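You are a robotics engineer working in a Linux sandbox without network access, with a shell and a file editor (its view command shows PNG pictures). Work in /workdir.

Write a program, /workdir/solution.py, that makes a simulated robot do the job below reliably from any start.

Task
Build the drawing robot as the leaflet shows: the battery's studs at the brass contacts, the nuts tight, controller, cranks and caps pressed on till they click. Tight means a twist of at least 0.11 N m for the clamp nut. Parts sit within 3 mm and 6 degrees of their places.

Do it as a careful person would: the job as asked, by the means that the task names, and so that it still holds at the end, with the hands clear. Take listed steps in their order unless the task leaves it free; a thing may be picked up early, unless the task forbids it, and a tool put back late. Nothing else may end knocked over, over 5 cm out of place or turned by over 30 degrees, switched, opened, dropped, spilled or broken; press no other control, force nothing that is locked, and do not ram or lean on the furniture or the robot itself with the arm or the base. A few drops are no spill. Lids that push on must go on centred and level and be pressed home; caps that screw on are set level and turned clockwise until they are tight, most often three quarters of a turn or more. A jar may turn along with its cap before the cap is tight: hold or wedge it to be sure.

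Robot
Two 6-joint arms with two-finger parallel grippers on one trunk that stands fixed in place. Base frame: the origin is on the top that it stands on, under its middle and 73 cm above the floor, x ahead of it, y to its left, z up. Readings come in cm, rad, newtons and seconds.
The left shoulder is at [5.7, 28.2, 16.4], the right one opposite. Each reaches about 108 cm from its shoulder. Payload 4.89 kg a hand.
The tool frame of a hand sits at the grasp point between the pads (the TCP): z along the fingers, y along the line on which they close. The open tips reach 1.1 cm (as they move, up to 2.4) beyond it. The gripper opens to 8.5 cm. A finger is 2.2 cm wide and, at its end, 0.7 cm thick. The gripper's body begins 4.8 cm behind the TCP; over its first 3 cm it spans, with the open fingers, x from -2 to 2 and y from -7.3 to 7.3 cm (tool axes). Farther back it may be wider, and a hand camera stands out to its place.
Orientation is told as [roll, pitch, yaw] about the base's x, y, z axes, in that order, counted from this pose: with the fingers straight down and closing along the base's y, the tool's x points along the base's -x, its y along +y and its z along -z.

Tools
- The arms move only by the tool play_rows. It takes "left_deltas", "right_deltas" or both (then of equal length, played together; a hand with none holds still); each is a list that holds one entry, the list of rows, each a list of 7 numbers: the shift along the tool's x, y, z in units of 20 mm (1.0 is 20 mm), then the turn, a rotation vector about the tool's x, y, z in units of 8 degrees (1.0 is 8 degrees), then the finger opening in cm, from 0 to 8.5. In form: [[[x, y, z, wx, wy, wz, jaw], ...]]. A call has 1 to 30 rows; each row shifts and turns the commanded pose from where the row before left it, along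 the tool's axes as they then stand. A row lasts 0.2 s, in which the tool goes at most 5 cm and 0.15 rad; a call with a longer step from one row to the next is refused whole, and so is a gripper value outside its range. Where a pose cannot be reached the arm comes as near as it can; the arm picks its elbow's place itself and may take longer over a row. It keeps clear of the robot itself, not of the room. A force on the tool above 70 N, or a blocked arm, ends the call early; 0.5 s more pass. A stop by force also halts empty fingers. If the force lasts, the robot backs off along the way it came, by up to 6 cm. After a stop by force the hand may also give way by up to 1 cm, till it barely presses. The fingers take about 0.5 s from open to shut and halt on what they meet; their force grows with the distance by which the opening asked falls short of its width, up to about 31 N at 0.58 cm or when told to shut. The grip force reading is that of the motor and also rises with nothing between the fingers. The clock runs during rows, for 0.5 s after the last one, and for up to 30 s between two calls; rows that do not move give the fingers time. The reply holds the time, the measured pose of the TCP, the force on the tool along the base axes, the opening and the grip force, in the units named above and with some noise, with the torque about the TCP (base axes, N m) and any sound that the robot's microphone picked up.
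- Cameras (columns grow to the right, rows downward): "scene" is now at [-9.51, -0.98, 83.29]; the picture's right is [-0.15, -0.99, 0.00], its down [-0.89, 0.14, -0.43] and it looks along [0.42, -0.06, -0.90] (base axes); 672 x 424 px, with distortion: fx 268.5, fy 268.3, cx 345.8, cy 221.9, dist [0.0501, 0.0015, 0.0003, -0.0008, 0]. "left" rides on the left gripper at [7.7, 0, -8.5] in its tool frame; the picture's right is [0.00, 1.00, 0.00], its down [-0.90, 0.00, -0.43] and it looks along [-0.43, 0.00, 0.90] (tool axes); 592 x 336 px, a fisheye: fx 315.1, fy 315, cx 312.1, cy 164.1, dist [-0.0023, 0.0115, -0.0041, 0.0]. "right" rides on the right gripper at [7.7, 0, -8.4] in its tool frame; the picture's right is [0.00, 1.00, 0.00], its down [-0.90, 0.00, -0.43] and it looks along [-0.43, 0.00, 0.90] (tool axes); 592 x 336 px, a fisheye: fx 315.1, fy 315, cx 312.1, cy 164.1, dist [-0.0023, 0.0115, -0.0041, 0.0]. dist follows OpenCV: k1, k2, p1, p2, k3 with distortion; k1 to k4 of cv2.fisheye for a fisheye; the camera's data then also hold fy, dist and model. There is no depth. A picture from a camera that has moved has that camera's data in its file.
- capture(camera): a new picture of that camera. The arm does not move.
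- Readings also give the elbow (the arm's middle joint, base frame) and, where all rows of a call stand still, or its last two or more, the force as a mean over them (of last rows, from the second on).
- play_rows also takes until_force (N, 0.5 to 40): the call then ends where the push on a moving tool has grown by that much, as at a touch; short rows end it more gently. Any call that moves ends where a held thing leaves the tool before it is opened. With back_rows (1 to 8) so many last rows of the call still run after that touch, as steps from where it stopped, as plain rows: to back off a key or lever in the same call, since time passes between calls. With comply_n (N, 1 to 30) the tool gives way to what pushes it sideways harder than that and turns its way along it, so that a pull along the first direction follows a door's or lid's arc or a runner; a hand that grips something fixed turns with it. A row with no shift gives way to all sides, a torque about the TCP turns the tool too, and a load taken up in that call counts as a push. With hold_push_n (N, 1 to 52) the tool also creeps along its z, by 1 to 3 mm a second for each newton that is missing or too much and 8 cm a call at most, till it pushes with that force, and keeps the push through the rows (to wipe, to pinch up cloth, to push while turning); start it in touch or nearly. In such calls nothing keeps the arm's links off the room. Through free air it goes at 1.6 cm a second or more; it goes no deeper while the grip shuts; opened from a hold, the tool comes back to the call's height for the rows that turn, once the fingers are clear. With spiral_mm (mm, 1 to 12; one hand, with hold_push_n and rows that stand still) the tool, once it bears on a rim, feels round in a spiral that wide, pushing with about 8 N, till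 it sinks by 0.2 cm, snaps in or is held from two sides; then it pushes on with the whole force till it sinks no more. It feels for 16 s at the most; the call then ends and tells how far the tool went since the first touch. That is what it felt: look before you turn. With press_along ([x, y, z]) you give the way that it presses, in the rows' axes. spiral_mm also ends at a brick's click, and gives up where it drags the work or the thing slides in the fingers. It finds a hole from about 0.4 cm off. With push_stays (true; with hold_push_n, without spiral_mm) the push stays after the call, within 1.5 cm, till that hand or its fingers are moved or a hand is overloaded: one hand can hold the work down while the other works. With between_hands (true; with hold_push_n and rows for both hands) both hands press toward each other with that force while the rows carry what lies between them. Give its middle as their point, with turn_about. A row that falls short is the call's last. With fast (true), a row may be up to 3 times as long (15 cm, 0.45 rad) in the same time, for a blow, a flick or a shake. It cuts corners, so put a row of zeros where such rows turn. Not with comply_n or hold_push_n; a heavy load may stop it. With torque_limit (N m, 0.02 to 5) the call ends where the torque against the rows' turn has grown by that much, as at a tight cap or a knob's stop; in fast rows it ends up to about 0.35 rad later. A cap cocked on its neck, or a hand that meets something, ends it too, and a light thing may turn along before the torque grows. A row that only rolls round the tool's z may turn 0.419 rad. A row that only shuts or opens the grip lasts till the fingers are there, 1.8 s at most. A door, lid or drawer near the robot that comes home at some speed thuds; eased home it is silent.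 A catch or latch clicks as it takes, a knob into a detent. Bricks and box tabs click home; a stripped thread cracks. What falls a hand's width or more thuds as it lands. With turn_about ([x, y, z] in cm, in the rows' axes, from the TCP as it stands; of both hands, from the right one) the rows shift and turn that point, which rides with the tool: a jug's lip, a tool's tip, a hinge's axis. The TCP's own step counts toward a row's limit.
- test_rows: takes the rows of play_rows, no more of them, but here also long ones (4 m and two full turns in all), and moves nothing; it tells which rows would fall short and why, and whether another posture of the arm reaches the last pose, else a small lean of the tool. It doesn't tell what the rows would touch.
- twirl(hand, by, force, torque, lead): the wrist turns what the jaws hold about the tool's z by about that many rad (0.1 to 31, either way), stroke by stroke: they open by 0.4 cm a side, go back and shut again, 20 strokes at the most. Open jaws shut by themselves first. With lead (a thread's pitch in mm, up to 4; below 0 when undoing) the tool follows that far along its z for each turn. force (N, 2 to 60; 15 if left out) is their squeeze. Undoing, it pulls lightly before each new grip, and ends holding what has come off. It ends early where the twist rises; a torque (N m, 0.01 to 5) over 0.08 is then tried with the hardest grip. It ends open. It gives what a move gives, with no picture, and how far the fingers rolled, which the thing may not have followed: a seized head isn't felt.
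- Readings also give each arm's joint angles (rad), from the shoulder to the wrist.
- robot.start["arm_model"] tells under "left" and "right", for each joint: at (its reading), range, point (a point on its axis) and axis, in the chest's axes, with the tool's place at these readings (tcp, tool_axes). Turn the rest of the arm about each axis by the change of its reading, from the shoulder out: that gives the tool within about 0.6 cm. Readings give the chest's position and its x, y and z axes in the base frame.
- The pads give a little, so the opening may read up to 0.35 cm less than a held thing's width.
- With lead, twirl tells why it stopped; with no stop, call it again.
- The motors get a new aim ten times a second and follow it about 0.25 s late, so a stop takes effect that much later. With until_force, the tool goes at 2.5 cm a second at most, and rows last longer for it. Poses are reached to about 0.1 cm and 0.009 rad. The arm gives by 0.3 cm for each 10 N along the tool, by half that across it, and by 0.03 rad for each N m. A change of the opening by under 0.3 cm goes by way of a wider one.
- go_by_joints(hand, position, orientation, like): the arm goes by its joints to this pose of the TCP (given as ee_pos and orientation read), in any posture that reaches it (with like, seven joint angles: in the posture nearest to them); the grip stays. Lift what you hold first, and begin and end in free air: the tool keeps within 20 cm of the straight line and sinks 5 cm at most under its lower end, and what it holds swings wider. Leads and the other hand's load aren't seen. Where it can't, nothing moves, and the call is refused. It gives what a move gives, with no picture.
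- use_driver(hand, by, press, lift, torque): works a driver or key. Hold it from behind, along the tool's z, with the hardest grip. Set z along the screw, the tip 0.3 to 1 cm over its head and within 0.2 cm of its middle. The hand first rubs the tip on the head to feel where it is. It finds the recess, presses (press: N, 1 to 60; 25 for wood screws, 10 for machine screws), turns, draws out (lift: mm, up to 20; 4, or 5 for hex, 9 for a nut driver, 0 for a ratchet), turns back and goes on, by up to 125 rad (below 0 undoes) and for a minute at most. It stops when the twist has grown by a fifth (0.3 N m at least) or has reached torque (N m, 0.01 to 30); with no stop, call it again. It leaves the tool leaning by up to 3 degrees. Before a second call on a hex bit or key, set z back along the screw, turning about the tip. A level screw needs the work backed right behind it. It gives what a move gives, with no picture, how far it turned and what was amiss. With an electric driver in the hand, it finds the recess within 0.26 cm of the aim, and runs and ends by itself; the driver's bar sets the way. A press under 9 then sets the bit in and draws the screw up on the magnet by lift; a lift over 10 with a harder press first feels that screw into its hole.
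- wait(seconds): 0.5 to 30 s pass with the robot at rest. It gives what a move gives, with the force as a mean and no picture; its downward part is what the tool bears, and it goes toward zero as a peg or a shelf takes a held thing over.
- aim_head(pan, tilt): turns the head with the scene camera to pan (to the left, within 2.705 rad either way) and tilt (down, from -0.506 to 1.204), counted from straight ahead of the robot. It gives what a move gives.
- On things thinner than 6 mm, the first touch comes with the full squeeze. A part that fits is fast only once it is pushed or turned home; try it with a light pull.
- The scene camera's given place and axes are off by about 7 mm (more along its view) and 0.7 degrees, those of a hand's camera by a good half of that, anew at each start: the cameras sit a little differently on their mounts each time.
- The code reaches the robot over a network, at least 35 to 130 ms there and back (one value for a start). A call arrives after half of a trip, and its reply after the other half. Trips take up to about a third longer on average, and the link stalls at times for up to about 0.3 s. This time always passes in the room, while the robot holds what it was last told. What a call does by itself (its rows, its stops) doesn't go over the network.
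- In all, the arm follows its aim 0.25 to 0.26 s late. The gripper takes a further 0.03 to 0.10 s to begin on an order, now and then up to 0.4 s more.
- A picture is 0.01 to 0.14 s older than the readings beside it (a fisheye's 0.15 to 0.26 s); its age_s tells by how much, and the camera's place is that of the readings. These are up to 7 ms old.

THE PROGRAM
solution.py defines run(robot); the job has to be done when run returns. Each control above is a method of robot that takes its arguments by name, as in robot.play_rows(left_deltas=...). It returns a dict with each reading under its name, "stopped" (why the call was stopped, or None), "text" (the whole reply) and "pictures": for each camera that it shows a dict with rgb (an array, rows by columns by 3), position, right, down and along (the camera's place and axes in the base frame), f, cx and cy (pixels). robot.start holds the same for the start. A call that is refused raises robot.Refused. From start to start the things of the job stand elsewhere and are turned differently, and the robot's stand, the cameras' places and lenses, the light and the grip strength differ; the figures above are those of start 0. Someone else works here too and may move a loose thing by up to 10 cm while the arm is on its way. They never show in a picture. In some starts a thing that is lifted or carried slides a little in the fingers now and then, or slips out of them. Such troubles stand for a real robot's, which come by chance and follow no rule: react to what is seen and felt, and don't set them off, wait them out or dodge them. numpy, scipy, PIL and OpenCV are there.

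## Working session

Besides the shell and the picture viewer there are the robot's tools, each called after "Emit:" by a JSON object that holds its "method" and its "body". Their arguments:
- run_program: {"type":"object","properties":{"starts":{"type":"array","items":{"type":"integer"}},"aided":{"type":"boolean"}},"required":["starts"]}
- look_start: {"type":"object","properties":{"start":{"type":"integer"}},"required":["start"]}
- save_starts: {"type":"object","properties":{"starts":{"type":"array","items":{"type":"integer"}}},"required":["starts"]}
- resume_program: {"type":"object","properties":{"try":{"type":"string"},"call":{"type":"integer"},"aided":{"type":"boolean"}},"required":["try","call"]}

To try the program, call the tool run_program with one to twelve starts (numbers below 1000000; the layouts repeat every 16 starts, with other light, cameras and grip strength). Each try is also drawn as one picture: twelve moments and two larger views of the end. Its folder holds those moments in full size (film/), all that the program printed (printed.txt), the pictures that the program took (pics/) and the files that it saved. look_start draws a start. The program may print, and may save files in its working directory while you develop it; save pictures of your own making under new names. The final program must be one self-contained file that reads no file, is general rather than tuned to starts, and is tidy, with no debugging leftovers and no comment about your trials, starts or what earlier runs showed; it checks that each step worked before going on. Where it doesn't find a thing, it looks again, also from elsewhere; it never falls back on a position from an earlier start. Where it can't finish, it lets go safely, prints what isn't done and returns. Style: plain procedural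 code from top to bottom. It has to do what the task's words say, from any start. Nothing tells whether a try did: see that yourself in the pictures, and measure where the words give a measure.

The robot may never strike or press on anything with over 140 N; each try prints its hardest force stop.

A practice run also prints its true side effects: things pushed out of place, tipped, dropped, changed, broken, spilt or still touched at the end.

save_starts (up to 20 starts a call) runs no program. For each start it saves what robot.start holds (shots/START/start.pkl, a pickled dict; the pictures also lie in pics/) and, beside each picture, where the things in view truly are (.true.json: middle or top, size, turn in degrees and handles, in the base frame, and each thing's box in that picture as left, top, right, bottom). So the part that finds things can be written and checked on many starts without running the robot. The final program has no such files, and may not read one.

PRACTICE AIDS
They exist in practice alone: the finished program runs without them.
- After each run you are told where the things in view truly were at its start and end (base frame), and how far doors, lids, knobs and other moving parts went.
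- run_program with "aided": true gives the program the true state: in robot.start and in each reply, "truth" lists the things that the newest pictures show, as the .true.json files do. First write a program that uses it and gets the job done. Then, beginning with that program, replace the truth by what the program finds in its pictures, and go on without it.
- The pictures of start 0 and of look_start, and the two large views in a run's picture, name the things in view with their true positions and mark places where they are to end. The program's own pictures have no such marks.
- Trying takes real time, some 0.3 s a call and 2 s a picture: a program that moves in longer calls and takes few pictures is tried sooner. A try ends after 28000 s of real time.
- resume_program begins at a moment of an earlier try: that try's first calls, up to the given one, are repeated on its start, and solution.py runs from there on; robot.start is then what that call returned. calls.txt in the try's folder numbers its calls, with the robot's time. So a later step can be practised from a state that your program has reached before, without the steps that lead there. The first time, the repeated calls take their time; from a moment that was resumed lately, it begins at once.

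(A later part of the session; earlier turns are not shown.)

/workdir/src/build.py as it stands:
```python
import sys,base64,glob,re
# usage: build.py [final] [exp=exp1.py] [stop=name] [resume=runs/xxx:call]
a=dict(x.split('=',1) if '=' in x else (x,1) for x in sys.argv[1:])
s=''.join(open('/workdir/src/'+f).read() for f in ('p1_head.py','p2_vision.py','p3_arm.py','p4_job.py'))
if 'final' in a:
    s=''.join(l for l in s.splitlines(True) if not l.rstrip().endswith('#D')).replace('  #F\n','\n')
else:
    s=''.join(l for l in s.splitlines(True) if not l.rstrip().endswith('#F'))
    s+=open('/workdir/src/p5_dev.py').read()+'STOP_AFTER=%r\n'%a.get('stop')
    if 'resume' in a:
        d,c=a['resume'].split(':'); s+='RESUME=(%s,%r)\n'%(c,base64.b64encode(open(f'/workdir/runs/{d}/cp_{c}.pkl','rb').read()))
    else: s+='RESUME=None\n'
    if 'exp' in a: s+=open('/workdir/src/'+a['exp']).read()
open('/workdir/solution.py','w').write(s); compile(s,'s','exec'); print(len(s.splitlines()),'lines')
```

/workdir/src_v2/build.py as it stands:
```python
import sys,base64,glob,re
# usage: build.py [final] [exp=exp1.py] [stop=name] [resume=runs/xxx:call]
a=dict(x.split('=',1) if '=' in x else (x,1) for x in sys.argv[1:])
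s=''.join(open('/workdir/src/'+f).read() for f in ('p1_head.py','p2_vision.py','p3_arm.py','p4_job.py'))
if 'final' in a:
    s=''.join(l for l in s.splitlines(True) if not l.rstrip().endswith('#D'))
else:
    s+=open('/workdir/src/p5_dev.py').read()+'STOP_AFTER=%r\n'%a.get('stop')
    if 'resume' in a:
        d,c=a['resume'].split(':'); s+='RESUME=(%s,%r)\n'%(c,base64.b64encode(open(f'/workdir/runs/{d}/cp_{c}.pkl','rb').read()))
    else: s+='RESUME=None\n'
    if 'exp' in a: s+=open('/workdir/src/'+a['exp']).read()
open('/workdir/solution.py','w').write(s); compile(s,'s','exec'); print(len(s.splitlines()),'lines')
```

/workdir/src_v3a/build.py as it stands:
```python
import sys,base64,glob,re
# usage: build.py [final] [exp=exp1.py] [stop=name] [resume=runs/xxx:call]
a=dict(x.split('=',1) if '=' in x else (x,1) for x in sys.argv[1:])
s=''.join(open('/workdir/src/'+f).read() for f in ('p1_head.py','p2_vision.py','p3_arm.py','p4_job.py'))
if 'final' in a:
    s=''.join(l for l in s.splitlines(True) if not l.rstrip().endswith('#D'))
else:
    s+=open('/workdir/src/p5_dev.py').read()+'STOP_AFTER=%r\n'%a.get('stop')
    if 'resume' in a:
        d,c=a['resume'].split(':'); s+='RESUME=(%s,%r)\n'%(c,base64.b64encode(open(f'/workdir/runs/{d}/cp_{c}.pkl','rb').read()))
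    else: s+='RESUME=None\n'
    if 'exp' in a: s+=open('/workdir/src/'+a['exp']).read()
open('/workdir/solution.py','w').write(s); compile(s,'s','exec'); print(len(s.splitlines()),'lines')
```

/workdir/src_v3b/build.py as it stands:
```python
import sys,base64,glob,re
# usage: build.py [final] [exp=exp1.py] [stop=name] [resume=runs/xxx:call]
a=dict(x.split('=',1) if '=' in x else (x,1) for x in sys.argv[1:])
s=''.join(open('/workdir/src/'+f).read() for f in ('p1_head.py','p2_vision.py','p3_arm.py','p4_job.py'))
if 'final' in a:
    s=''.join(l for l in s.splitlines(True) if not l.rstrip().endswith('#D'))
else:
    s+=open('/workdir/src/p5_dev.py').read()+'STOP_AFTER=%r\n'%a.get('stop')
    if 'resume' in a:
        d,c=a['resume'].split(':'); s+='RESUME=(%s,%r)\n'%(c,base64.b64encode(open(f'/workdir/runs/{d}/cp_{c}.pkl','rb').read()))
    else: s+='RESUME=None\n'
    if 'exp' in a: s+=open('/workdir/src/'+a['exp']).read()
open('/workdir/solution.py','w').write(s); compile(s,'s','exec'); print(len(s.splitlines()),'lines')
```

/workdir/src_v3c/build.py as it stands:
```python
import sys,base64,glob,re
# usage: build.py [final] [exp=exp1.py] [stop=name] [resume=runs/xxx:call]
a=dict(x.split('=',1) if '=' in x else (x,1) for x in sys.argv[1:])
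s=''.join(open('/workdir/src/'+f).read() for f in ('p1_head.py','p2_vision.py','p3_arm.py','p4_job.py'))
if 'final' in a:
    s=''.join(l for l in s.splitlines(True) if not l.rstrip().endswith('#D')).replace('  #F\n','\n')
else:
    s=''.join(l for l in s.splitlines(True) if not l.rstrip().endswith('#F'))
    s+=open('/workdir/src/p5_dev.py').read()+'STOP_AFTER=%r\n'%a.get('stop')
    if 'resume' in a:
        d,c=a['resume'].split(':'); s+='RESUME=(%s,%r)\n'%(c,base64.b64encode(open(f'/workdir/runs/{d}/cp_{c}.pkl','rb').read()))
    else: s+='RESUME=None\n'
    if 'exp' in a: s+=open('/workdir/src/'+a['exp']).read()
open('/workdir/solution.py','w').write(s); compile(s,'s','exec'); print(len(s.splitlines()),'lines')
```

```bash
cd /workdir; cat src/p2_vision.py
```

```text
# ---------------------------------------------------------------- pictures

def ramp(x):
    return np.clip(0.5 + x, 0, 1)


def colour_maps(rgb):
    """How well each pixel matches each colour, after balancing the picture on the green mat."""
    img = cv2.GaussianBlur(rgb, (0, 0), 0.7)
    h, s, v = cv2.split(cv2.cvtColor(img, cv2.COLOR_RGB2HSV))
    on_mat = (h > 82) & (h < 175) & (s > 0.13) & (s < 0.34) & (v > 0.22)
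    gain = MAT_RGB / np.median(img[on_mat], axis=0) if on_mat.mean() > 0.005 else np.ones(3)
    balanced = np.minimum(img * gain / gain.min(), 1).astype(np.float32)
    h, s, v = cv2.split(cv2.cvtColor(balanced, cv2.COLOR_RGB2HSV))
    green, v = balanced[..., 1], v * gain.min()
    s = s / (1.24 - 0.6 * green)  # in bright light all colours pale, and the warm ones turn yellow
    maps = np.zeros((BRIGHT + 1,) + h.shape, np.float32)
    maps[BRIGHT] = img[..., 1]
    lit = ramp((v - 0.11) / 0.06)
    for c, (hue, spread, least, most) in HUES.items():
        off = np.abs((h - hue - (c in (WOOD, ORANGE, YELLOW)) * (62 - hue) * green ** 4 + 180) % 360 - 180)
        maps[c] = ramp((spread - off) / 8) * ramp((s - least) / 0.08) * ramp((most - s) / 0.08) * lit
    maps[BLACK] = ramp((0.36 - v) / 0.16) * np.maximum(1 - lit, ramp((0.4 - s) / 0.2)) * (1 - maps[MAT] * ramp((v - 0.18) / 0.1))
    maps[WHITE] = ramp((0.21 - s) / 0.08) * ramp((v - 0.2) / 0.16) * (1 - maps[MAT])
    return (maps * 255).astype(np.uint8)


def make_view(picture, tool=None, opening=0.0):
    u, _, vt = np.linalg.svd(np.array([picture['right'], picture['down'], picture['along']], float).T)
    rgb = picture['rgb'].astype(np.float32) / 255
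    K = np.array([[picture['f'], 0, picture['cx']], [0, picture['fy'], picture['cy']], [0, 0, 1]])
    return SimpleNamespace(told=pose(u @ vt, picture['position']), K=K, dist=np.array(picture['dist'], float),
                           fisheye=picture['model'] == 'fisheye', maps=colour_maps(rgb),
                           light=cv2.GaussianBlur(rgb ** 2.2, (0, 0), 0.7), tool=tool, opening=opening)


def camera(view):
    return view.told if view.tool is None else view.told @ S.mount


def pixels(view, c):
    """Points in the camera's frame to pixels."""
    d, r = view.dist, np.maximum(np.hypot(c[..., 0], c[..., 1]), 1e-9)
    if view.fisheye:
        t = np.arctan2(r, c[..., 2])
        s = t * np.polyval([*d[::-1], 1], t * t) / r
        x, y = c[..., 0] * s, c[..., 1] * s
    else:
        z = np.maximum(c[..., 2], 1e-3)
        x, y, r2 = c[..., 0] / z, c[..., 1] / z, (r / z) ** 2
        k = np.polyval([d[4], d[1], d[0], 1], r2)
        x, y = x * k + 2 * d[2] * x * y + d[3] * (r2 + 2 * x * x), y * k + d[2] * (r2 + 2 * y * y) + 2 * d[3] * x * y
    return np.stack([view.K[0, 0] * x + view.K[0, 2], view.K[1, 1] * y + view.K[1, 2]], -1)


def sight(view, uv):
    """Pixels of a hand camera to directions in its frame."""
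    n = cv2.fisheye.undistortPoints(np.asarray(uv, float).reshape(-1, 1, 2), view.K, view.dist).reshape(-1, 2)
    d = np.c_[n, np.ones(len(n))]
    return d / norm(d, axis=1, keepdims=True)


def slab(o, d, low, high):
    a, b = (low - o) / d, (high - o) / d
    return np.minimum(a, b), np.maximum(a, b)


def span(o, d, is_round, a, b):
    if is_round:
        square = d[0] ** 2 + d[1] ** 2
        mid = -(o[0] * d[0] + o[1] * d[1]) / square
        rest = mid ** 2 - (o[0] ** 2 + o[1] ** 2 - a * a) / square
        half = np.where(rest > 0, np.sqrt(np.abs(rest)), -1e3)
        return mid - half, mid + half
    (x0, x1), (y0, y1) = slab(o[0], d[0], -a, a), slab(o[1], d[1], -b, b)
    return np.maximum(x0, y0), np.minimum(x1, y1)


def cast(things, rays):
    """Depth, colour and index of the first thing on each ray; things are (solids, pose seen from the eye)."""
    depth, colour, index = np.full(len(rays), 1e3), np.zeros(len(rays), int), np.full(len(rays), -1)
    for i, (solids, M) in enumerate(things):
        eye, d = -M[:3, :3].T @ M[:3, 3], (rays @ M[:3, :3]).T + 1e-9
        for c, is_round, x, y, z0, z1, a, b, hole_a, hole_b in solids:
            o = eye - [x, y, 0]
            (t0, t1), (u0, u1) = span(o, d, is_round, a, b), slab(o[2], d[2], z0, z1)
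            t0, t1 = np.maximum(t0, u0), np.minimum(t1, u1)
            if hole_a:
                h0, h1 = span(o, d, is_round, hole_a, hole_b)
                t0 = np.where((h0 < t0) & (t0 < h1), h1, t0)
            hit = (t0 < t1) & (t0 > 0) & (t0 < depth)
            depth[hit], colour[hit], index[hit] = t0[hit], c, i
    return depth, colour, index


def surroundings(view, but):
    """All known things but one, and last the fingers, seen from the camera."""
    from_base = inv(camera(view))
    known = list(S.world.items()) + ([(S.held, view.tool @ S.grip)] if S.held else [])
    things = [(shape_of(name, M), from_base @ M) for name, M in known if name != but]
    return things + [(gripper_shape(view.opening), from_base @ view.tool)]


# ---------------------------------------------------------------- measuring a thing by its outline

def edge_points(solids, eye, step):
    """Points on the solids' edges and silhouettes, each with the edge's direction."""
    lines = []
    for c, is_round, x, y, z0, z1, *halves in solids:
        for a, b in (halves[:2], halves[2:]):
            if c == METAL or not a:
                continue
            if is_round:
                t = np.linspace(0, 2 * np.pi, int(2 * np.pi * a / step) + 1)
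                rim = a * np.c_[np.cos(t), np.sin(t)]
                e = eye[:2] - [x, y]
                t = np.arctan2(e[1], e[0]) + np.array([-1, 1]) * np.arccos(min(1, a / norm(e)))
                uprights = a * np.c_[np.cos(t), np.sin(t)]
            else:
                uprights = np.array([(a, b), (-a, b), (-a, -b), (a, -b)])
                rim = np.vstack([np.linspace(p, q, int(norm(q - p) / step) + 2) for p, q in zip(uprights, np.roll(uprights, -1, 0))])
            lines += [np.c_[rim + [x, y], np.full(len(rim), z)] for z in (z0, z1)]
            lines += [np.linspace([*(p + [x, y]), z0], [*(p + [x, y]), z1], int((z1 - z0) / step) + 2) for p in uprights]
    points, steps = np.vstack([(v[1:] + v[:-1]) / 2 for v in lines]), np.vstack([np.diff(v, axis=0) for v in lines])
    keep = norm(steps, axis=1) > 1e-6
    return points[keep], steps[keep] / norm(steps[keep], axis=1, keepdims=True)


def outline(view, name, M):
    """The visible colour borders of a thing: points on it, their normals in the picture and the colours on either side."""
    solids, M = shape_of(name, M), inv(camera(view)) @ M
    X, along = edge_points(solids, inv(M)[:3, 3], 0.25 if name == 'base' else 0.12)
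    c = apply(M, X)
    uv = pixels(view, c)
    t = pixels(view, apply(M, X + 0.02 * along)) - uv
    n = np.c_[-t[:, 1], t[:, 0]] / (norm(t, axis=1, keepdims=True) + 1e-12)
    ok = (c[:, 2] > 1) & (uv > 4).all(1) & (uv < np.array(view.maps.shape[:0:-1]) - 5).all(1)
    X, c, uv, n = X[ok], c[ok], uv[ok], n[ok]
    if not len(X):
        return X, n, np.zeros((2, 0), int)
    rays = np.vstack([c / norm(c, axis=1, keepdims=True), sight(view, uv - 0.9 * n), sight(view, uv + 0.9 * n)])
    depth, colour, index = (a.reshape(3, -1) for a in cast([(solids, M)] + surroundings(view, name), rays))
    ok = (depth[0] > norm(c, axis=1) - 0.06) & (colour[1] != colour[2]) & (colour[1:] < METAL).all(0) & (index[1:] == 0).any(0)
    return X[ok], n[ok], colour[1:, ok]


def nearest_borders(view, uv, n, sides, reach):
    """For each outline pixel the best matching colour change along its normal, and how good a match it is."""
    s = np.arange(-reach - 4.5, reach + 4.51, 0.5)
    grid = (uv[:, None] + s[None, :, None] * n[:, None]).astype(np.float32)
    light = cv2.remap(view.light, grid[..., 0], grid[..., 1], cv2.INTER_CUBIC, borderMode=cv2.BORDER_REPLICATE)
    change = norm(light[:, 2:] - light[:, :-2], axis=2)[:, 7:-7] / (2.2 * (light.mean((1, 2))[:, None] + 0.01) ** 0.55)
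    col, row = np.clip(np.rint(grid).astype(int), 0, np.array(view.maps.shape[:0:-1]) - 1).transpose(2, 0, 1)
    side = (view.maps[sides[0, :, None], row, col].astype(np.float32) - view.maps[sides[1, :, None], row, col]) / 255
    flips = np.array([side[:, j:len(s) - 16 + j] - side[:, 16 - j:len(s) - j] for j in range(7)])
    flips = np.clip(flips / np.where((sides == OTHER).any(0), 0.8, 1.1)[:, None], 0, 1)
    match, s = flips.max(0) * np.minimum(change / 0.04, 1), s[8:-8]
    peak = (change[:, 1:-1] >= change[:, :-2]) & (change[:, 1:-1] > change[:, 2:])
    score = (match * (0.3 + flips.mean(0)) * change ** 0.3 * np.exp(-0.5 * (s / reach) ** 2))[:, 1:-1] * peak
    i, j = np.arange(len(uv)), score.argmax(1) + 1
    a, b, c = change[i, j - 1], change[i, j], change[i, j + 1]
    offset = s[j] + 0.25 * np.clip((a - c) / np.minimum(a - 2 * b + c, -1e-9), -1, 1)
    return uv + offset[:, None] * n, match[i, j] * (score.max(1) > 0)


def fit(views, name, guess, doubt, reaches=(9, 5, 3, 2), mount_doubt=(0,) * 6):
    """Moves a guessed pose until the thing's outline lies on the pictures' colour borders.

    doubt is how far the guess may be off along and about the thing's own axes; with mount_doubt the camera's
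    seat on the hand is fitted too. Returns the pose and the share of the outline that was found.
    """
    doubt, x, mount = np.r_[doubt, mount_doubt], np.zeros(12), S.mount
    free, share = np.flatnonzero(doubt), 0.0
    zoom = np.clip(18 / norm(camera(views[0])[:3, 3] - guess[:3, 3]), 1, 1.7)

    def misses(x):
        M, seat = guess @ small_move(x[:6]), mount @ small_move(x[6:])
        return np.concatenate([((pixels(v, apply(inv(v.told @ seat) @ M, X)) - uv) * n).sum(1) for v, X, n, uv, _ in seen])

    for reach in np.rint(np.multiply(reaches, zoom)):
        seen, M = [], guess @ small_move(x[:6])
        for view in views:
            X, n, sides = outline(view, name, M)
            if len(X) >= 12:
                seen.append((view, X, n, *nearest_borders(view, pixels(view, apply(inv(camera(view)) @ M, X)), n, sides, reach)))
        if not seen:
            return guess, 0.0
        weight, miss = np.concatenate([entry[-1] for entry in seen]), misses(x)
        J = np.array([(misses(x + 1e-4 * np.eye(12)[k]) - miss) / 1e-4 for k in free]).T
        step, left = np.zeros(len(free)), miss
        for width in reach * np.array([1, 0.7, 0.5, 0.4, 0.4]):
            w = 0.5 * weight / (1 + (left / width) ** 2) ** 2
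            step = -np.linalg.solve(J.T @ (J * w[:, None]) + np.diag(doubt[free] ** -2.0), J.T @ (w * miss) + x[free] / doubt[free] ** 2)
            left = miss + J @ step
        x[free] += step
        S.mount = mount @ small_move(x[6:])
        share = np.mean((weight > 0.25) & (np.abs(left) < 1.3 * zoom))
    return guess @ small_move(x[:6]), share


# ---------------------------------------------------------------- finding a thing in a picture

def plane_grid(low, high, cell, z):
    x, y = np.meshgrid(np.arange(low[0], high[0], cell), np.arange(low[1], high[1], cell))
    return np.stack([x, y, np.full_like(x, z)], -1)


def from_above(view, points, colour):
    """A colour map laid out on a grid of points."""
    uv = pixels(view, apply(inv(camera(view)), points)).astype(np.float32)
    return cv2.remap(view.maps[colour], uv[..., 0], uv[..., 1], cv2.INTER_LINEAR).astype(np.float32) / 255


def match_colours(view, draw, centre, radius, yaws, cell, z):
    """Slides a drawing over the picture as seen from above and returns the best score and pose.

    draw(M) gives a grid of points and, for each colour, the weights that a thing at pose M would have on it.
    """
    best = (-1.0, None)
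    for yaw in yaws:
        M = flat(*centre, z, yaw)
        grid, weights = draw(M)
        pad = int(radius / cell)
        wide = plane_grid(grid[0, 0] - pad * cell, grid[-1, -1] + (pad + 0.5) * cell, cell, z)
        score = sum(cv2.matchTemplate(from_above(view, wide, c), w.astype(np.float32), cv2.TM_CCORR) for c, w in weights.items())
        row, col = np.unravel_index(score.argmax(), score.shape)
        if score[row, col] > best[0]:
            best = (score[row, col], shifted(M, [(col - pad) * cell, (row - pad) * cell, 0]))
    return best


def contrast(inside, outside):
    return inside / max(inside.sum(), 1) - outside / max(outside.sum(), 1)


def find_base(view, centre, radius):
    """The base: a square in the middle of the mat, whose dark frames tell which way round it lies."""
    eye = camera(view)[:3, 3]

    def draw_mat(M):
        grid = plane_grid(M[:2, 3] - 20, M[:2, 3] + 20, 0.6, PLATE_TOP)
        out = np.abs(apply(inv(M), grid)[..., :2]).max(2) - 9.5
        return grid, {MAT: contrast((out > 0) & (out < 4), out < 0)}

    def draw_frames(M):
        grid = plane_grid(M[:2, 3] - 13, M[:2, 3] + 13, 0.2, PLATE_TOP)
        shown = cast([(SHAPES['base'], shifted(M, -eye))], grid.reshape(-1, 3) - eye)[1].reshape(grid.shape[:2])
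        return grid, {BRIGHT: contrast(shown == WOOD, np.isin(shown, (BLACK, BLUE, ORANGE)))}

    score, M = match_colours(view, draw_mat, centre, radius, np.radians(np.arange(0, 90, 3)), 0.6, PLATE_TOP)
    S.dbg0 = score  #D
    if score < 0.4:
        return None
    yaws = yaw_of(M) + np.radians(np.add.outer([0, 90, 180, 270], [-4, -2, 0, 2, 4]).ravel())
    score, M = match_colours(view, draw_frames, M[:2, 3], 1.6, yaws, 0.2, PLATE_TOP)
    S.dbg = score  #D
    return M if score > 0.1 else None


def marking_seen(view, name, M):
    """How clearly the thing that tells a part's ends apart shows where this pose puts it."""
    solids, from_part = SHAPES[name], inv(camera(view)) @ M
    _, _, x, y, z0, z1, a, b, _, _ = solids[-1]
    if PARTS[name].marked == 'top':
        uv = pixels(view, apply(from_part, plane_grid((-0.7, y - 0.6), (0.71, min(y + 0.7, -0.2)), 0.07, solids[0][5]).clip(-1.9 if y > -1.5 else -2.1)))
        shade = np.sqrt(np.abs(cv2.remap(view.light, *uv.astype(np.float32).transpose(2, 0, 1), cv2.INTER_LINEAR)))
        return 10 * norm(np.gradient(shade, axis=(0, 1)), axis=0).mean() / (shade.mean() + 0.02)
    mark = np.stack(np.meshgrid(x + np.linspace(-a, a, 7) * 0.7, y + np.linspace(-b, b, 7) * 0.7, np.linspace(z0 + 0.1, z1 - 0.1, 7)), -1).reshape(1, -1, 3)
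    _, shown, index = cast([(solids, from_part)] + surroundings(view, name), apply(from_part, mark[0]))
    usual = np.maximum(from_above(view, apply(M, mark), solids[0][0]), from_above(view, apply(M, mark), MAT))[0]
    return np.mean((shown == METAL) * (index == 0) * (0.72 - usual))


def in_full_view(view, name, M):
    c = apply(inv(camera(view)) @ M, edge_points(SHAPES[name], UP + 30, 0.5)[0])
    uv = pixels(view, c)
    hidden = cast(surroundings(view, name)[-1:], c)[2] >= 0
    return (uv > 2).all() and (uv < np.array(view.maps.shape[:0:-1]) - 3).all() and hidden.mean() < 0.15


def taken(name, M):
    """Whether another known thing fills this spot."""
    inside = apply(M, [(0, 0, 0.3), middle_of(name)])
    return any(distance_to(SHAPES[other], P, inside).min() < 0.1 for other, P in S.world.items() if other != name)


def find_part(view, name, z=MAT_TOP):
    """Every place in the picture where a part of this colour and shape stands upright, best first."""
    solids, part, eye, cell = SHAPES[name], PARTS[name], camera(view)[:3, 3], 0.2
    colour, body = solids[0][0], corners(solids)
    middle = middle_of(name)
    centred = pose(p=-middle * [1, 1, 0])

    def draw(M):
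        ends = apply(M @ centred, body)
        ends = eye + (ends - eye) * ((eye[2] - z) / np.maximum(eye[2] - ends[:, 2:], 0.3 * (eye[2] - z)))
        grid = plane_grid(ends.min(0) - 0.7, ends.max(0) + 0.7, cell, z)
        things = [(shape_of(name, M), shifted(M @ centred, -eye))]
        _, shown, index = (a.reshape(grid.shape[:2]) for a in cast(things, grid.reshape(-1, 3) - eye))
        rim = cv2.dilate((index >= 0).astype(np.uint8), np.ones((5, 5))) > (index >= 0)
        return grid, {colour: contrast(shown == colour, rim)}

    area = apply(S.world['mat'], plane_grid((-MAT_HALF[0] - 10, -MAT_HALF[1] - 10), (MAT_HALF[0] + 10, MAT_HALF[1] + 3), cell, z - MAT_TOP))
    blobs = from_above(view, area, colour) > 0.5
    count, labels, stats, _ = cv2.connectedComponentsWithStats(cv2.morphologyEx(blobs.astype(np.uint8), cv2.MORPH_OPEN, np.ones((2, 2))))
    found = []
    for k in range(1, count):
        spot = area[labels == k]
        centre = eye + (spot.mean(0) - eye) * (1 - middle[2] / (eye[2] - z))
        expected = (draw(flat(*centre[:2], z))[1][colour] > 0).sum() if norm(centre[:2] - eye[:2]) < 1.3 * (eye[2] - z) else 0
        if not 0.25 * expected < stats[k, cv2.CC_STAT_AREA] < 2.5 * expected:
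            continue
        yaws = yaw_of(S.world['mat']) + np.radians(np.arange(-180 / part.alike, 180 / part.alike, 7.5) if part.alike else [0])
        score, M = match_colours(view, draw, centre[:2], 3, yaws, cell, z)
        if score > 0.3 and in_full_view(view, name, M @ centred) and not taken(name, M @ centred):
            M, share = measure(view, name, M @ centred)
            found.append((score + share + 0.3 * (name == 'pen'), share, M))
    return [(score, M) for score, share, M in sorted(found, key=lambda f: -f[0]) if share > 0.45]


def measure(view, name, guess):
    """The exact pose of a part that stands upright near a guessed one, and the share of its outline that was found."""
    doubt = (1, 1, 0, 0, 0, 0.2 * (PARTS[name].alike > 0))
    fits = [fit([view], name, guess, doubt)]
    if PARTS[name].marked not in ('top', 'side'):
        return fits[0]
    fits.append(fit([view], name, end_for_end(name, fits[0][0]), doubt, (5, 3, 2)))
    S.dbg = [(round(f[1], 2), round(float(marking_seen(view, name, f[0])), 2)) for f in fits]  #D
    return max(fits, key=lambda f: f[1] * ('crank' in name) + 0.2 * marking_seen(view, name, f[0]))


# ---------------------------------------------------------------- finding a part that has fallen

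def strange_pixels(view, name):
    """On a coarse grid of a picture: the rays, the depth of what is known, the colour maps, and how much each ray
    shows a colour of this part that nothing known accounts for."""
    maps = view.maps[:, ::2, ::2] / 255
    rays = sight(view, 2.0 * np.indices(maps.shape[1:])[::-1].reshape(2, -1).T)
    depth, shown, _ = (a.reshape(maps.shape[1:]) for a in cast(surroundings(view, name), rays))
    strange = np.zeros(maps.shape[1:])
    for c in [SHAPES[name][0][0]] + [BLACK] * (name == 'controller'):
        known = np.isin(shown, (c, FINGER) + (METAL,) * (c in (WHITE, BLACK, ORANGE, YELLOW)) + (OTHER,) * (c in (WHITE, BLACK)))
        strange = np.maximum(strange, maps[c] * (1 - cv2.dilate(known.astype(np.uint8), np.ones((3, 3)))))
    return rays.reshape(*depth.shape, 3), depth, maps, cv2.morphologyEx(strange, cv2.MORPH_OPEN, np.ones((2, 2)))


def strange_spots(view, name):
    """Where on the mat a picture shows an unexplained patch that could be this part."""
    rays, depth, _, strange = strange_pixels(view, name)
    count, labels = cv2.connectedComponents(cv2.dilate((strange > 0.5).astype(np.uint8), np.ones((3, 3))))
    a, b, c = np.sort(np.ptp(corners(SHAPES[name][:1] if 'link' not in name else SHAPES[name]), axis=0))
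    spots = []
    for k in range(1, count):
        patch = (labels == k) & (strange > 0.5) & (depth < 100)
        area = (depth[patch] ** 2).sum() * (2 / view.K[0, 0]) ** 2
        if area > 0.15 * a * c:
            spots.append((area / (b * c), apply(camera(view), (rays[patch] * (depth[patch, None] - a / 2)).mean(0))))
    return [spot for _, spot in sorted(spots, key=lambda s: abs(np.log(s[0])))]


def hollow_seen(view, name, M):
    """For a nut or cap: above 0 where the end in sight is as this pose has it, the lower one hollow, the upper one plain."""
    colour, _, _, _, _, top, r, *_ = SHAPES[name][0]
    eye = apply(inv(M), camera(view)[:3, 3]) - middle_of(name)
    rings = apply(M, [[(k * r * np.cos(a), k * r * np.sin(a), top * (eye[2] > 0)) for a in range(12)] for k in (0.2, 0.65)])
    inner, outer = (from_above(view, rings, colour) * from_above(view, rings, BRIGHT)).mean(1)
    return -eye[2] / norm(eye) * (np.clip(1 - inner / (outer + 0.01), 0, 0.5) - 0.2)


def find_fallen(pictures, name, spot):
    """The pose of a part that lies anyhow near a spot, from the first three pictures that show it, and a score up to 1."""
    solids, part, middle = SHAPES[name], PARTS[name], middle_of(name)
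    body = edge_points(solids, UP + 30, 0.5)[0]
    radius = norm(body - middle, axis=1).max() * 1.2 + 1.2
    views, patches, A, b = [], [], np.eye(3) * 0.01, spot * 0.01
    for view in pictures:
        rays, depth, maps, strange = strange_pixels(view, name)
        near = norm(np.cross(rays, apply(inv(camera(view)), spot)), axis=2) < radius
        if strange[near].sum() > 10 and len(views) < 3:
            views.append(view)
            way = camera(view)[:3, :3] @ np.average(rays[near], axis=0, weights=strange[near])
            aside = np.eye(3) - np.outer(way, way) / (way @ way)
            A, b = A + aside, b + aside @ camera(view)[:3, 3]
            maps[METAL] = np.clip(1 - maps[solids[0][0]] - maps[MAT] - 0.7 * maps[WOOD], 0, 1)
            near &= np.indices(near.shape).sum(0) % int(near.sum() / 2000 + 1) == 0
            patches.append((inv(camera(view)), rays[near], depth[near], maps[:, near], strange[near]))
    if len(patches) < 2:
        return 0.0, None

    def overlap(M):
        both = either = 0
        for from_base, rays, known, maps, strange in patches:
            depth, shown, index = cast([(solids, from_base @ M)], rays)
            on = (index == 0) & (depth < known + 0.3)
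            both, either = both + maps[shown[on], np.flatnonzero(on)].sum(), either + on.sum() + strange[~on].sum()
        return both / either / max(1, 0.7 + MAT_TOP - apply(M, body)[:, 2].min())

    def improved(M):
        def moved(x):
            return M @ pose(p=middle) @ small_move(np.r_[0.2 * radius * x[:3], 0.4 * x[3:]]) @ pose(p=-middle)
        options = dict(initial_simplex=np.vstack([np.zeros(6), np.eye(6) * 0.7]), maxfev=160)
        return moved(minimize(lambda x: -overlap(moved(x)), np.zeros(6), method='Nelder-Mead', options=options).x)

    def levelled(M):
        """The nearest pose in which the part rests on a face."""
        up = M[2, :3]
        M = M if part.alike else M @ flat(0, 0, 0, np.arctan2(up[1], up[0]))
        up = M[2, :3]
        face = np.sign(up) * (np.abs(up) == np.abs(up).max())
        return M @ pose(p=middle) @ pose(Rotation.align_vectors([up], [face])[0].as_matrix()) @ pose(p=-middle)

    sides = [np.eye(3), rx(np.pi / 2)] + [rx(np.pi)] * (name not in REVERSIBLE)
    seeds, found = [], []
    for side in sides + [rx(-np.pi / 2), ry(np.pi / 2), ry(-np.pi / 2)] * (part.alike > 0):
        turns = [rz(yaw) @ side for yaw in np.radians(np.arange(0, 360, 10))]
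        poses = sorted((pose(R, np.linalg.solve(A, b) - R @ middle) for R in turns), key=overlap, reverse=True)
        seeds += [poses[0], next(M for M in poses if norm(rotvec(M[:3, :3] @ poses[0][:3, :3].T)) > 1.2)]
    turning = 0.3 * np.array([1, 1, part.alike > 0])
    for M in sorted(map(improved, seeds), key=overlap, reverse=True)[:6]:
        free = fit(views, name, M, (1, 1, 1, *turning), (12, 7, 5, 3, 2))
        M = levelled(free[0])
        for (M, share), bonus in ((free, 0), (fit(views, name, M, (1, 1, 1, *turning * np.rint(np.abs(M[2, :3]))), (7, 4, 3, 2)), 0.04)):
            bonus += 0.2 * sum(hollow_seen(view, name, M) for view in views) if part.marked == 'below' else 0
            bonus -= 0.15 * np.clip(room(apply(M, body), [name]), 0, 0.5)
            found.append(((2 * overlap(M) + share) / 3 + bonus + 0.02 * M[2, 2], M))
    S.dbg = sorted([(round(float(f[0]), 2), int(np.degrees(np.arccos(np.clip(f[1][2, 2], -1, 1))))) for f in found])[::-1]  #D
    return max(found, key=lambda f: f[0])
```

```bash
cd /workdir; cat src/p5_dev.py; cat dev/lg; cat dev/st.py
```

```text
# ---- DEV
import pickle, base64
np.set_printoptions(precision=3, suppress=True, linewidth=200)
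D = SimpleNamespace(calls=0, views=[], truth=None, log=open('log.txt', 'w'))
def note(*a):
    a = [round(float(x), 3) if isinstance(x, (float, np.floating)) else x for x in a]
    print('%d %.0fs' % (D.calls, S.reply['time_s']), *a, file=D.log, flush=True)
def in_kit(M):
    K = inv(S.world['base']) @ M
    return np.r_[K[:3, 3], np.degrees(yaw_of(K))].round(2)
def state():
    return {k: v for k, v in vars(S).items() if k not in ('robot', 'reply', 'heard')}
def logview(view):
    D.views.append(dict(call=D.calls, tool=view.tool, opening=view.opening, state=pickle.dumps(state()), truth=D.truth, time=S.reply['time_s']))
    pickle.dump(D.views, open('views.pkl', 'wb'))
def checkpoint(tag):
    note('== CHECKPOINT', tag)
    pickle.dump(state(), open('cp_%d.pkl' % D.calls, 'wb'))
PLAIN = ('time_s', 'left', 'right', 'chest', 'head')
class Counting:
    def __init__(self, robot): self.r = robot; self.Refused = robot.Refused; self.start = robot.start
    def __getattr__(self, k):
        f = getattr(self.r, k)
        def call(**kw):
            r = f(**kw); D.calls += 1
            if r.get('truth'): D.truth = r['truth']
            extra = [l for l in r['text'].split('\n') if l and not l.startswith(PLAIN) and 'changed by as much' not in l and not l.startswith('truth')]
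            if extra and k not in ('capture', 'test_rows'): note('   TEXT', k, ' | '.join(extra)[:400])
            return r
        return call
class Resumed(Exception): pass
def dev_begin():
    S.robot = Counting(S.robot)
    if RESUME is None: return False
    D.calls = RESUME[0]
    vars(S).update(pickle.loads(base64.b64decode(RESUME[1])))
    return True
def status(tag, goal):
    d = inv(goal) @ held_pose()
    note('  ', tag, 'off', d[:3, 3].round(2), 'F', reading('contact_force'), 'T', reading('wrist_torque'), 'jaw', reading('opening'))
TRUTH_NAMES = {'tile': 'drawing tile', 'battery': 'block battery', 'controller': 'plotter controller', 'bar': 'servo bar', 'first nut': 'clamp nut', 'second nut': 'clamp nut',
               'spacer': 'elbow spacer', 'carriage': 'pen carriage', 'pen': 'plotter pen', 'orange cap': 'orange elbow cap', 'blue cap': 'blue elbow cap'}
def truth_gap(name, M):
    if not D.truth: return ''
    body = corners(SHAPES[name]); c = apply(M, (body.min(0) + body.max(0)) / 2)
    ts = [t for t in D.truth if t['name'] == TRUTH_NAMES.get(name, name)]
    if not ts: return 'T-'
    t = min(ts, key=lambda t: norm(c - t['centre']))
    return 'T%s y%.0f t%s' % (np.round(t['centre'] - c, 1), t['yaw'], t['tilt'])
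def dev_end():
    note('END', S.done)
    if D.truth:
        try:
            look_at(S.world['base'][:3, 3], 28)
            for t in D.truth: note('FINAL', t['name'], apply(inv(S.world['base']), t['centre']).round(2), round(t['yaw'] - np.degrees(yaw_of(S.world['base']))), 'tilt', t['tilt'])
        except Exception as e: note('final look failed', e)
#!/bin/bash
# lg run from to
awk -v a=$2 -v b=$3 '$1>=a && $1<=b && !/TEST|FINAL/' /workdir/runs/$1/log.txt | sed 's/; the commanded pose is now the measured one//; s/play_rows //; s/the right tool went since the first touch/went/; s/the left tool went since the first touch/went/; s/stopped in row//' | tr -s ' ' | cut -c1-${4:-150}
import sys,glob,re,numpy as np,collections
R=collections.defaultdict(list); G=collections.defaultdict(list)
for f in sorted(glob.glob('/workdir/runs/%s*/log.txt'%sys.argv[1])):
    cur=None
    for l in open(f):
        m=re.search(r'CHECKPOINT (.*?)( over)?$',l.strip())
        if m: cur=m.group(1)
        m=re.search(r'placed (.*?) (\d) ([\d.]+) \[.*gap ([\d.]+) free ([\d.]+) dz ([-\d.]+) tilt ([\d.]+)',l)
        if m: R[m.group(1)].append([float(x) for x in m.groups()[1:]])
        m=re.search(r'grip ([\d.]+) .* free ([\d.]+)',l)
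        if m: G[cur].append([float(x) for x in m.groups()])
for k,v in R.items():
    v=np.array(v); g=np.array(G[k])
    print('%-13s n%d views>=%d share %.2f-%.2f gap<=%.2f free>=%.2f dz %.2f..%.2f tilt<=%.1f | grip %.2f-%.2f gain<=%.2f'%(k,len(v),v[:,0].min(),v[:,1].min(),v[:,1].max(),v[:,2].max(),v[:,3].min(),v[:,4].min(),v[:,4].max(),v[:,5].max(),g[:,0].min(),g[:,0].max(),(g[:,1]-g[:,0]).max()))
```

```bash
cd /workdir/src; cp -r /workdir/src /workdir/src_v3d; python3 build.py final; cd ..; awk 'length>120' solution.py | wc -l; awk 'length>130' solution.py | wc -l; awk 'length>140' solution.py | wc -l; which black yapf autopep8 ruff; python3 -c "import black" ; python3 --version
```

```text
1563 lines
54
18
6
Python 3.13.15which: no black in (/usr/local/sbin:/usr/local/bin:/usr/sbin:/usr/bin:/sbin:/bin)
which: no yapf in (/usr/local/sbin:/usr/local/bin:/usr/sbin:/usr/bin:/sbin:/bin)
which: no autopep8 in (/usr/local/sbin:/usr/local/bin:/usr/sbin:/usr/bin:/sbin:/bin)
which: no ruff in (/usr/local/sbin:/usr/local/bin:/usr/sbin:/usr/bin:/sbin:/bin)
Traceback (most recent call last):
  File "<string>", line 1, in <module>
    import black
ModuleNotFoundError: No module named 'black'
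```

```bash
cd /workdir/src; for f in p1_head.py p2_vision.py p3_arm.py p4_job.py; do awk -v f=$f 'length>120 && !/#D$/ {print f":"NR": "length}' $f; done | tr '\n' ' '; cat ed.py; python3 - <<'E'
import ast,re
s=open('/workdir/solution.py').read()
t=ast.parse(s)
names=[n.id for n in ast.walk(t) if isinstance(n,ast.Name) and isinstance(n.ctx,ast.Load)]
for n in t.body:
    if isinstance(n,ast.FunctionDef):
        if n.name not in names and n.name!='run': print('unused func',n.name)
        loads={x.id for x in ast.walk(n) if isinstance(x,ast.Name) and isinstance(x.ctx,ast.Load)}
        stores={x.id for x in ast.walk(n) if isinstance(x,ast.Name) and isinstance(x.ctx,ast.Store)}|{a.arg for x in ast.walk(n) if isinstance(x,ast.arguments) for a in x.args}
        u=stores-loads-{'_'}
        if u: print(n.name,u)
    elif isinstance(n,ast.Assign):
        for x in ast.walk(n):
            if isinstance(x,ast.Name) and isinstance(x.ctx,ast.Store) and x.id not in names: print('unused',x.id)
    elif isinstance(n,(ast.Import,ast.ImportFrom)):
        for a in n.names:
            if (a.asname or a.name) not in names: print('unused import',a.name)
print([n.name for n in t.body if isinstance(n,ast.FunctionDef) and not ast.get_docstring(n)])
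E
```

```text
p1_head.py:134: 122 p1_head.py:136: 127 p1_head.py:138: 122 p1_head.py:159: 125 p1_head.py:160: 126 p1_head.py:209: 124 p1_head.py:214: 127 p2_vision.py:23: 129 p2_vision.py:121: 133 p2_vision.py:123: 121 p2_vision.py:130: 123 p2_vision.py:143: 127 p2_vision.py:178: 123 p2_vision.py:185: 129 p2_vision.py:193: 137 p2_vision.py:225: 129 p2_vision.py:265: 153 p2_vision.py:268: 156 p2_vision.py:303: 140 p2_vision.py:305: 137 p2_vision.py:310: 126 p2_vision.py:313: 126 p2_vision.py:342: 129 p2_vision.py:362: 125 p2_vision.py:365: 124 p2_vision.py:371: 123 p2_vision.py:422: 137 p3_arm.py:23: 137 p3_arm.py:47: 140 p3_arm.py:56: 131 p3_arm.py:67: 121 p3_arm.py:74: 129 p3_arm.py:80: 129 p3_arm.py:88: 123 p3_arm.py:121: 130 p3_arm.py:160: 124 p3_arm.py:169: 128 p4_job.py:102: 135 p4_job.py:207: 126 p4_job.py:219: 131 p4_job.py:232: 130 p4_job.py:258: 135 p4_job.py:334: 123 p4_job.py:335: 149 p4_job.py:342: 145 p4_job.py:343: 149 p4_job.py:349: 132 p4_job.py:352: 128 p4_job.py:357: 123 p4_job.py:373: 129 p4_job.py:401: 121 p4_job.py:490: 124 p4_job.py:605: 150 p4_job.py:614: 128 def sub(f, a, b, n=1):
    f='/workdir/src/'+f; s=open(f).read(); assert s.count(a)>=1,(f,a); open(f,'w').write(s.replace(a,b) if n==0 else s.replace(a,b,n))
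press_on {'goal'}
screw_on {'start'}
hang_link {'lead'}
['rx', 'ry', 'rz', 'wrap', 'pose', 'flat', 'small_move', 'shifted', 'apply', 'rotvec', 'yaw_of', 'gap', 'box', 'rod', 'servo_shape', 'crank_shape', 'link_shape', 'cap_shape', 'finger_reach', 'gripper_shape', 'corners', 'middle_of', 'end_for_end', 'ramp', 'make_view', 'camera', 'slab', 'span', 'plane_grid', 'contrast', 'in_full_view', 'apart', 'reading', 'tool', 'joints', 'rows_to', 'set_jaw', 'look', 'set_base', 'fit_base', 'survey_points', 'held_pose', 'let_go', 'height_over', 'seated', 'learn_kit', 'run']
```

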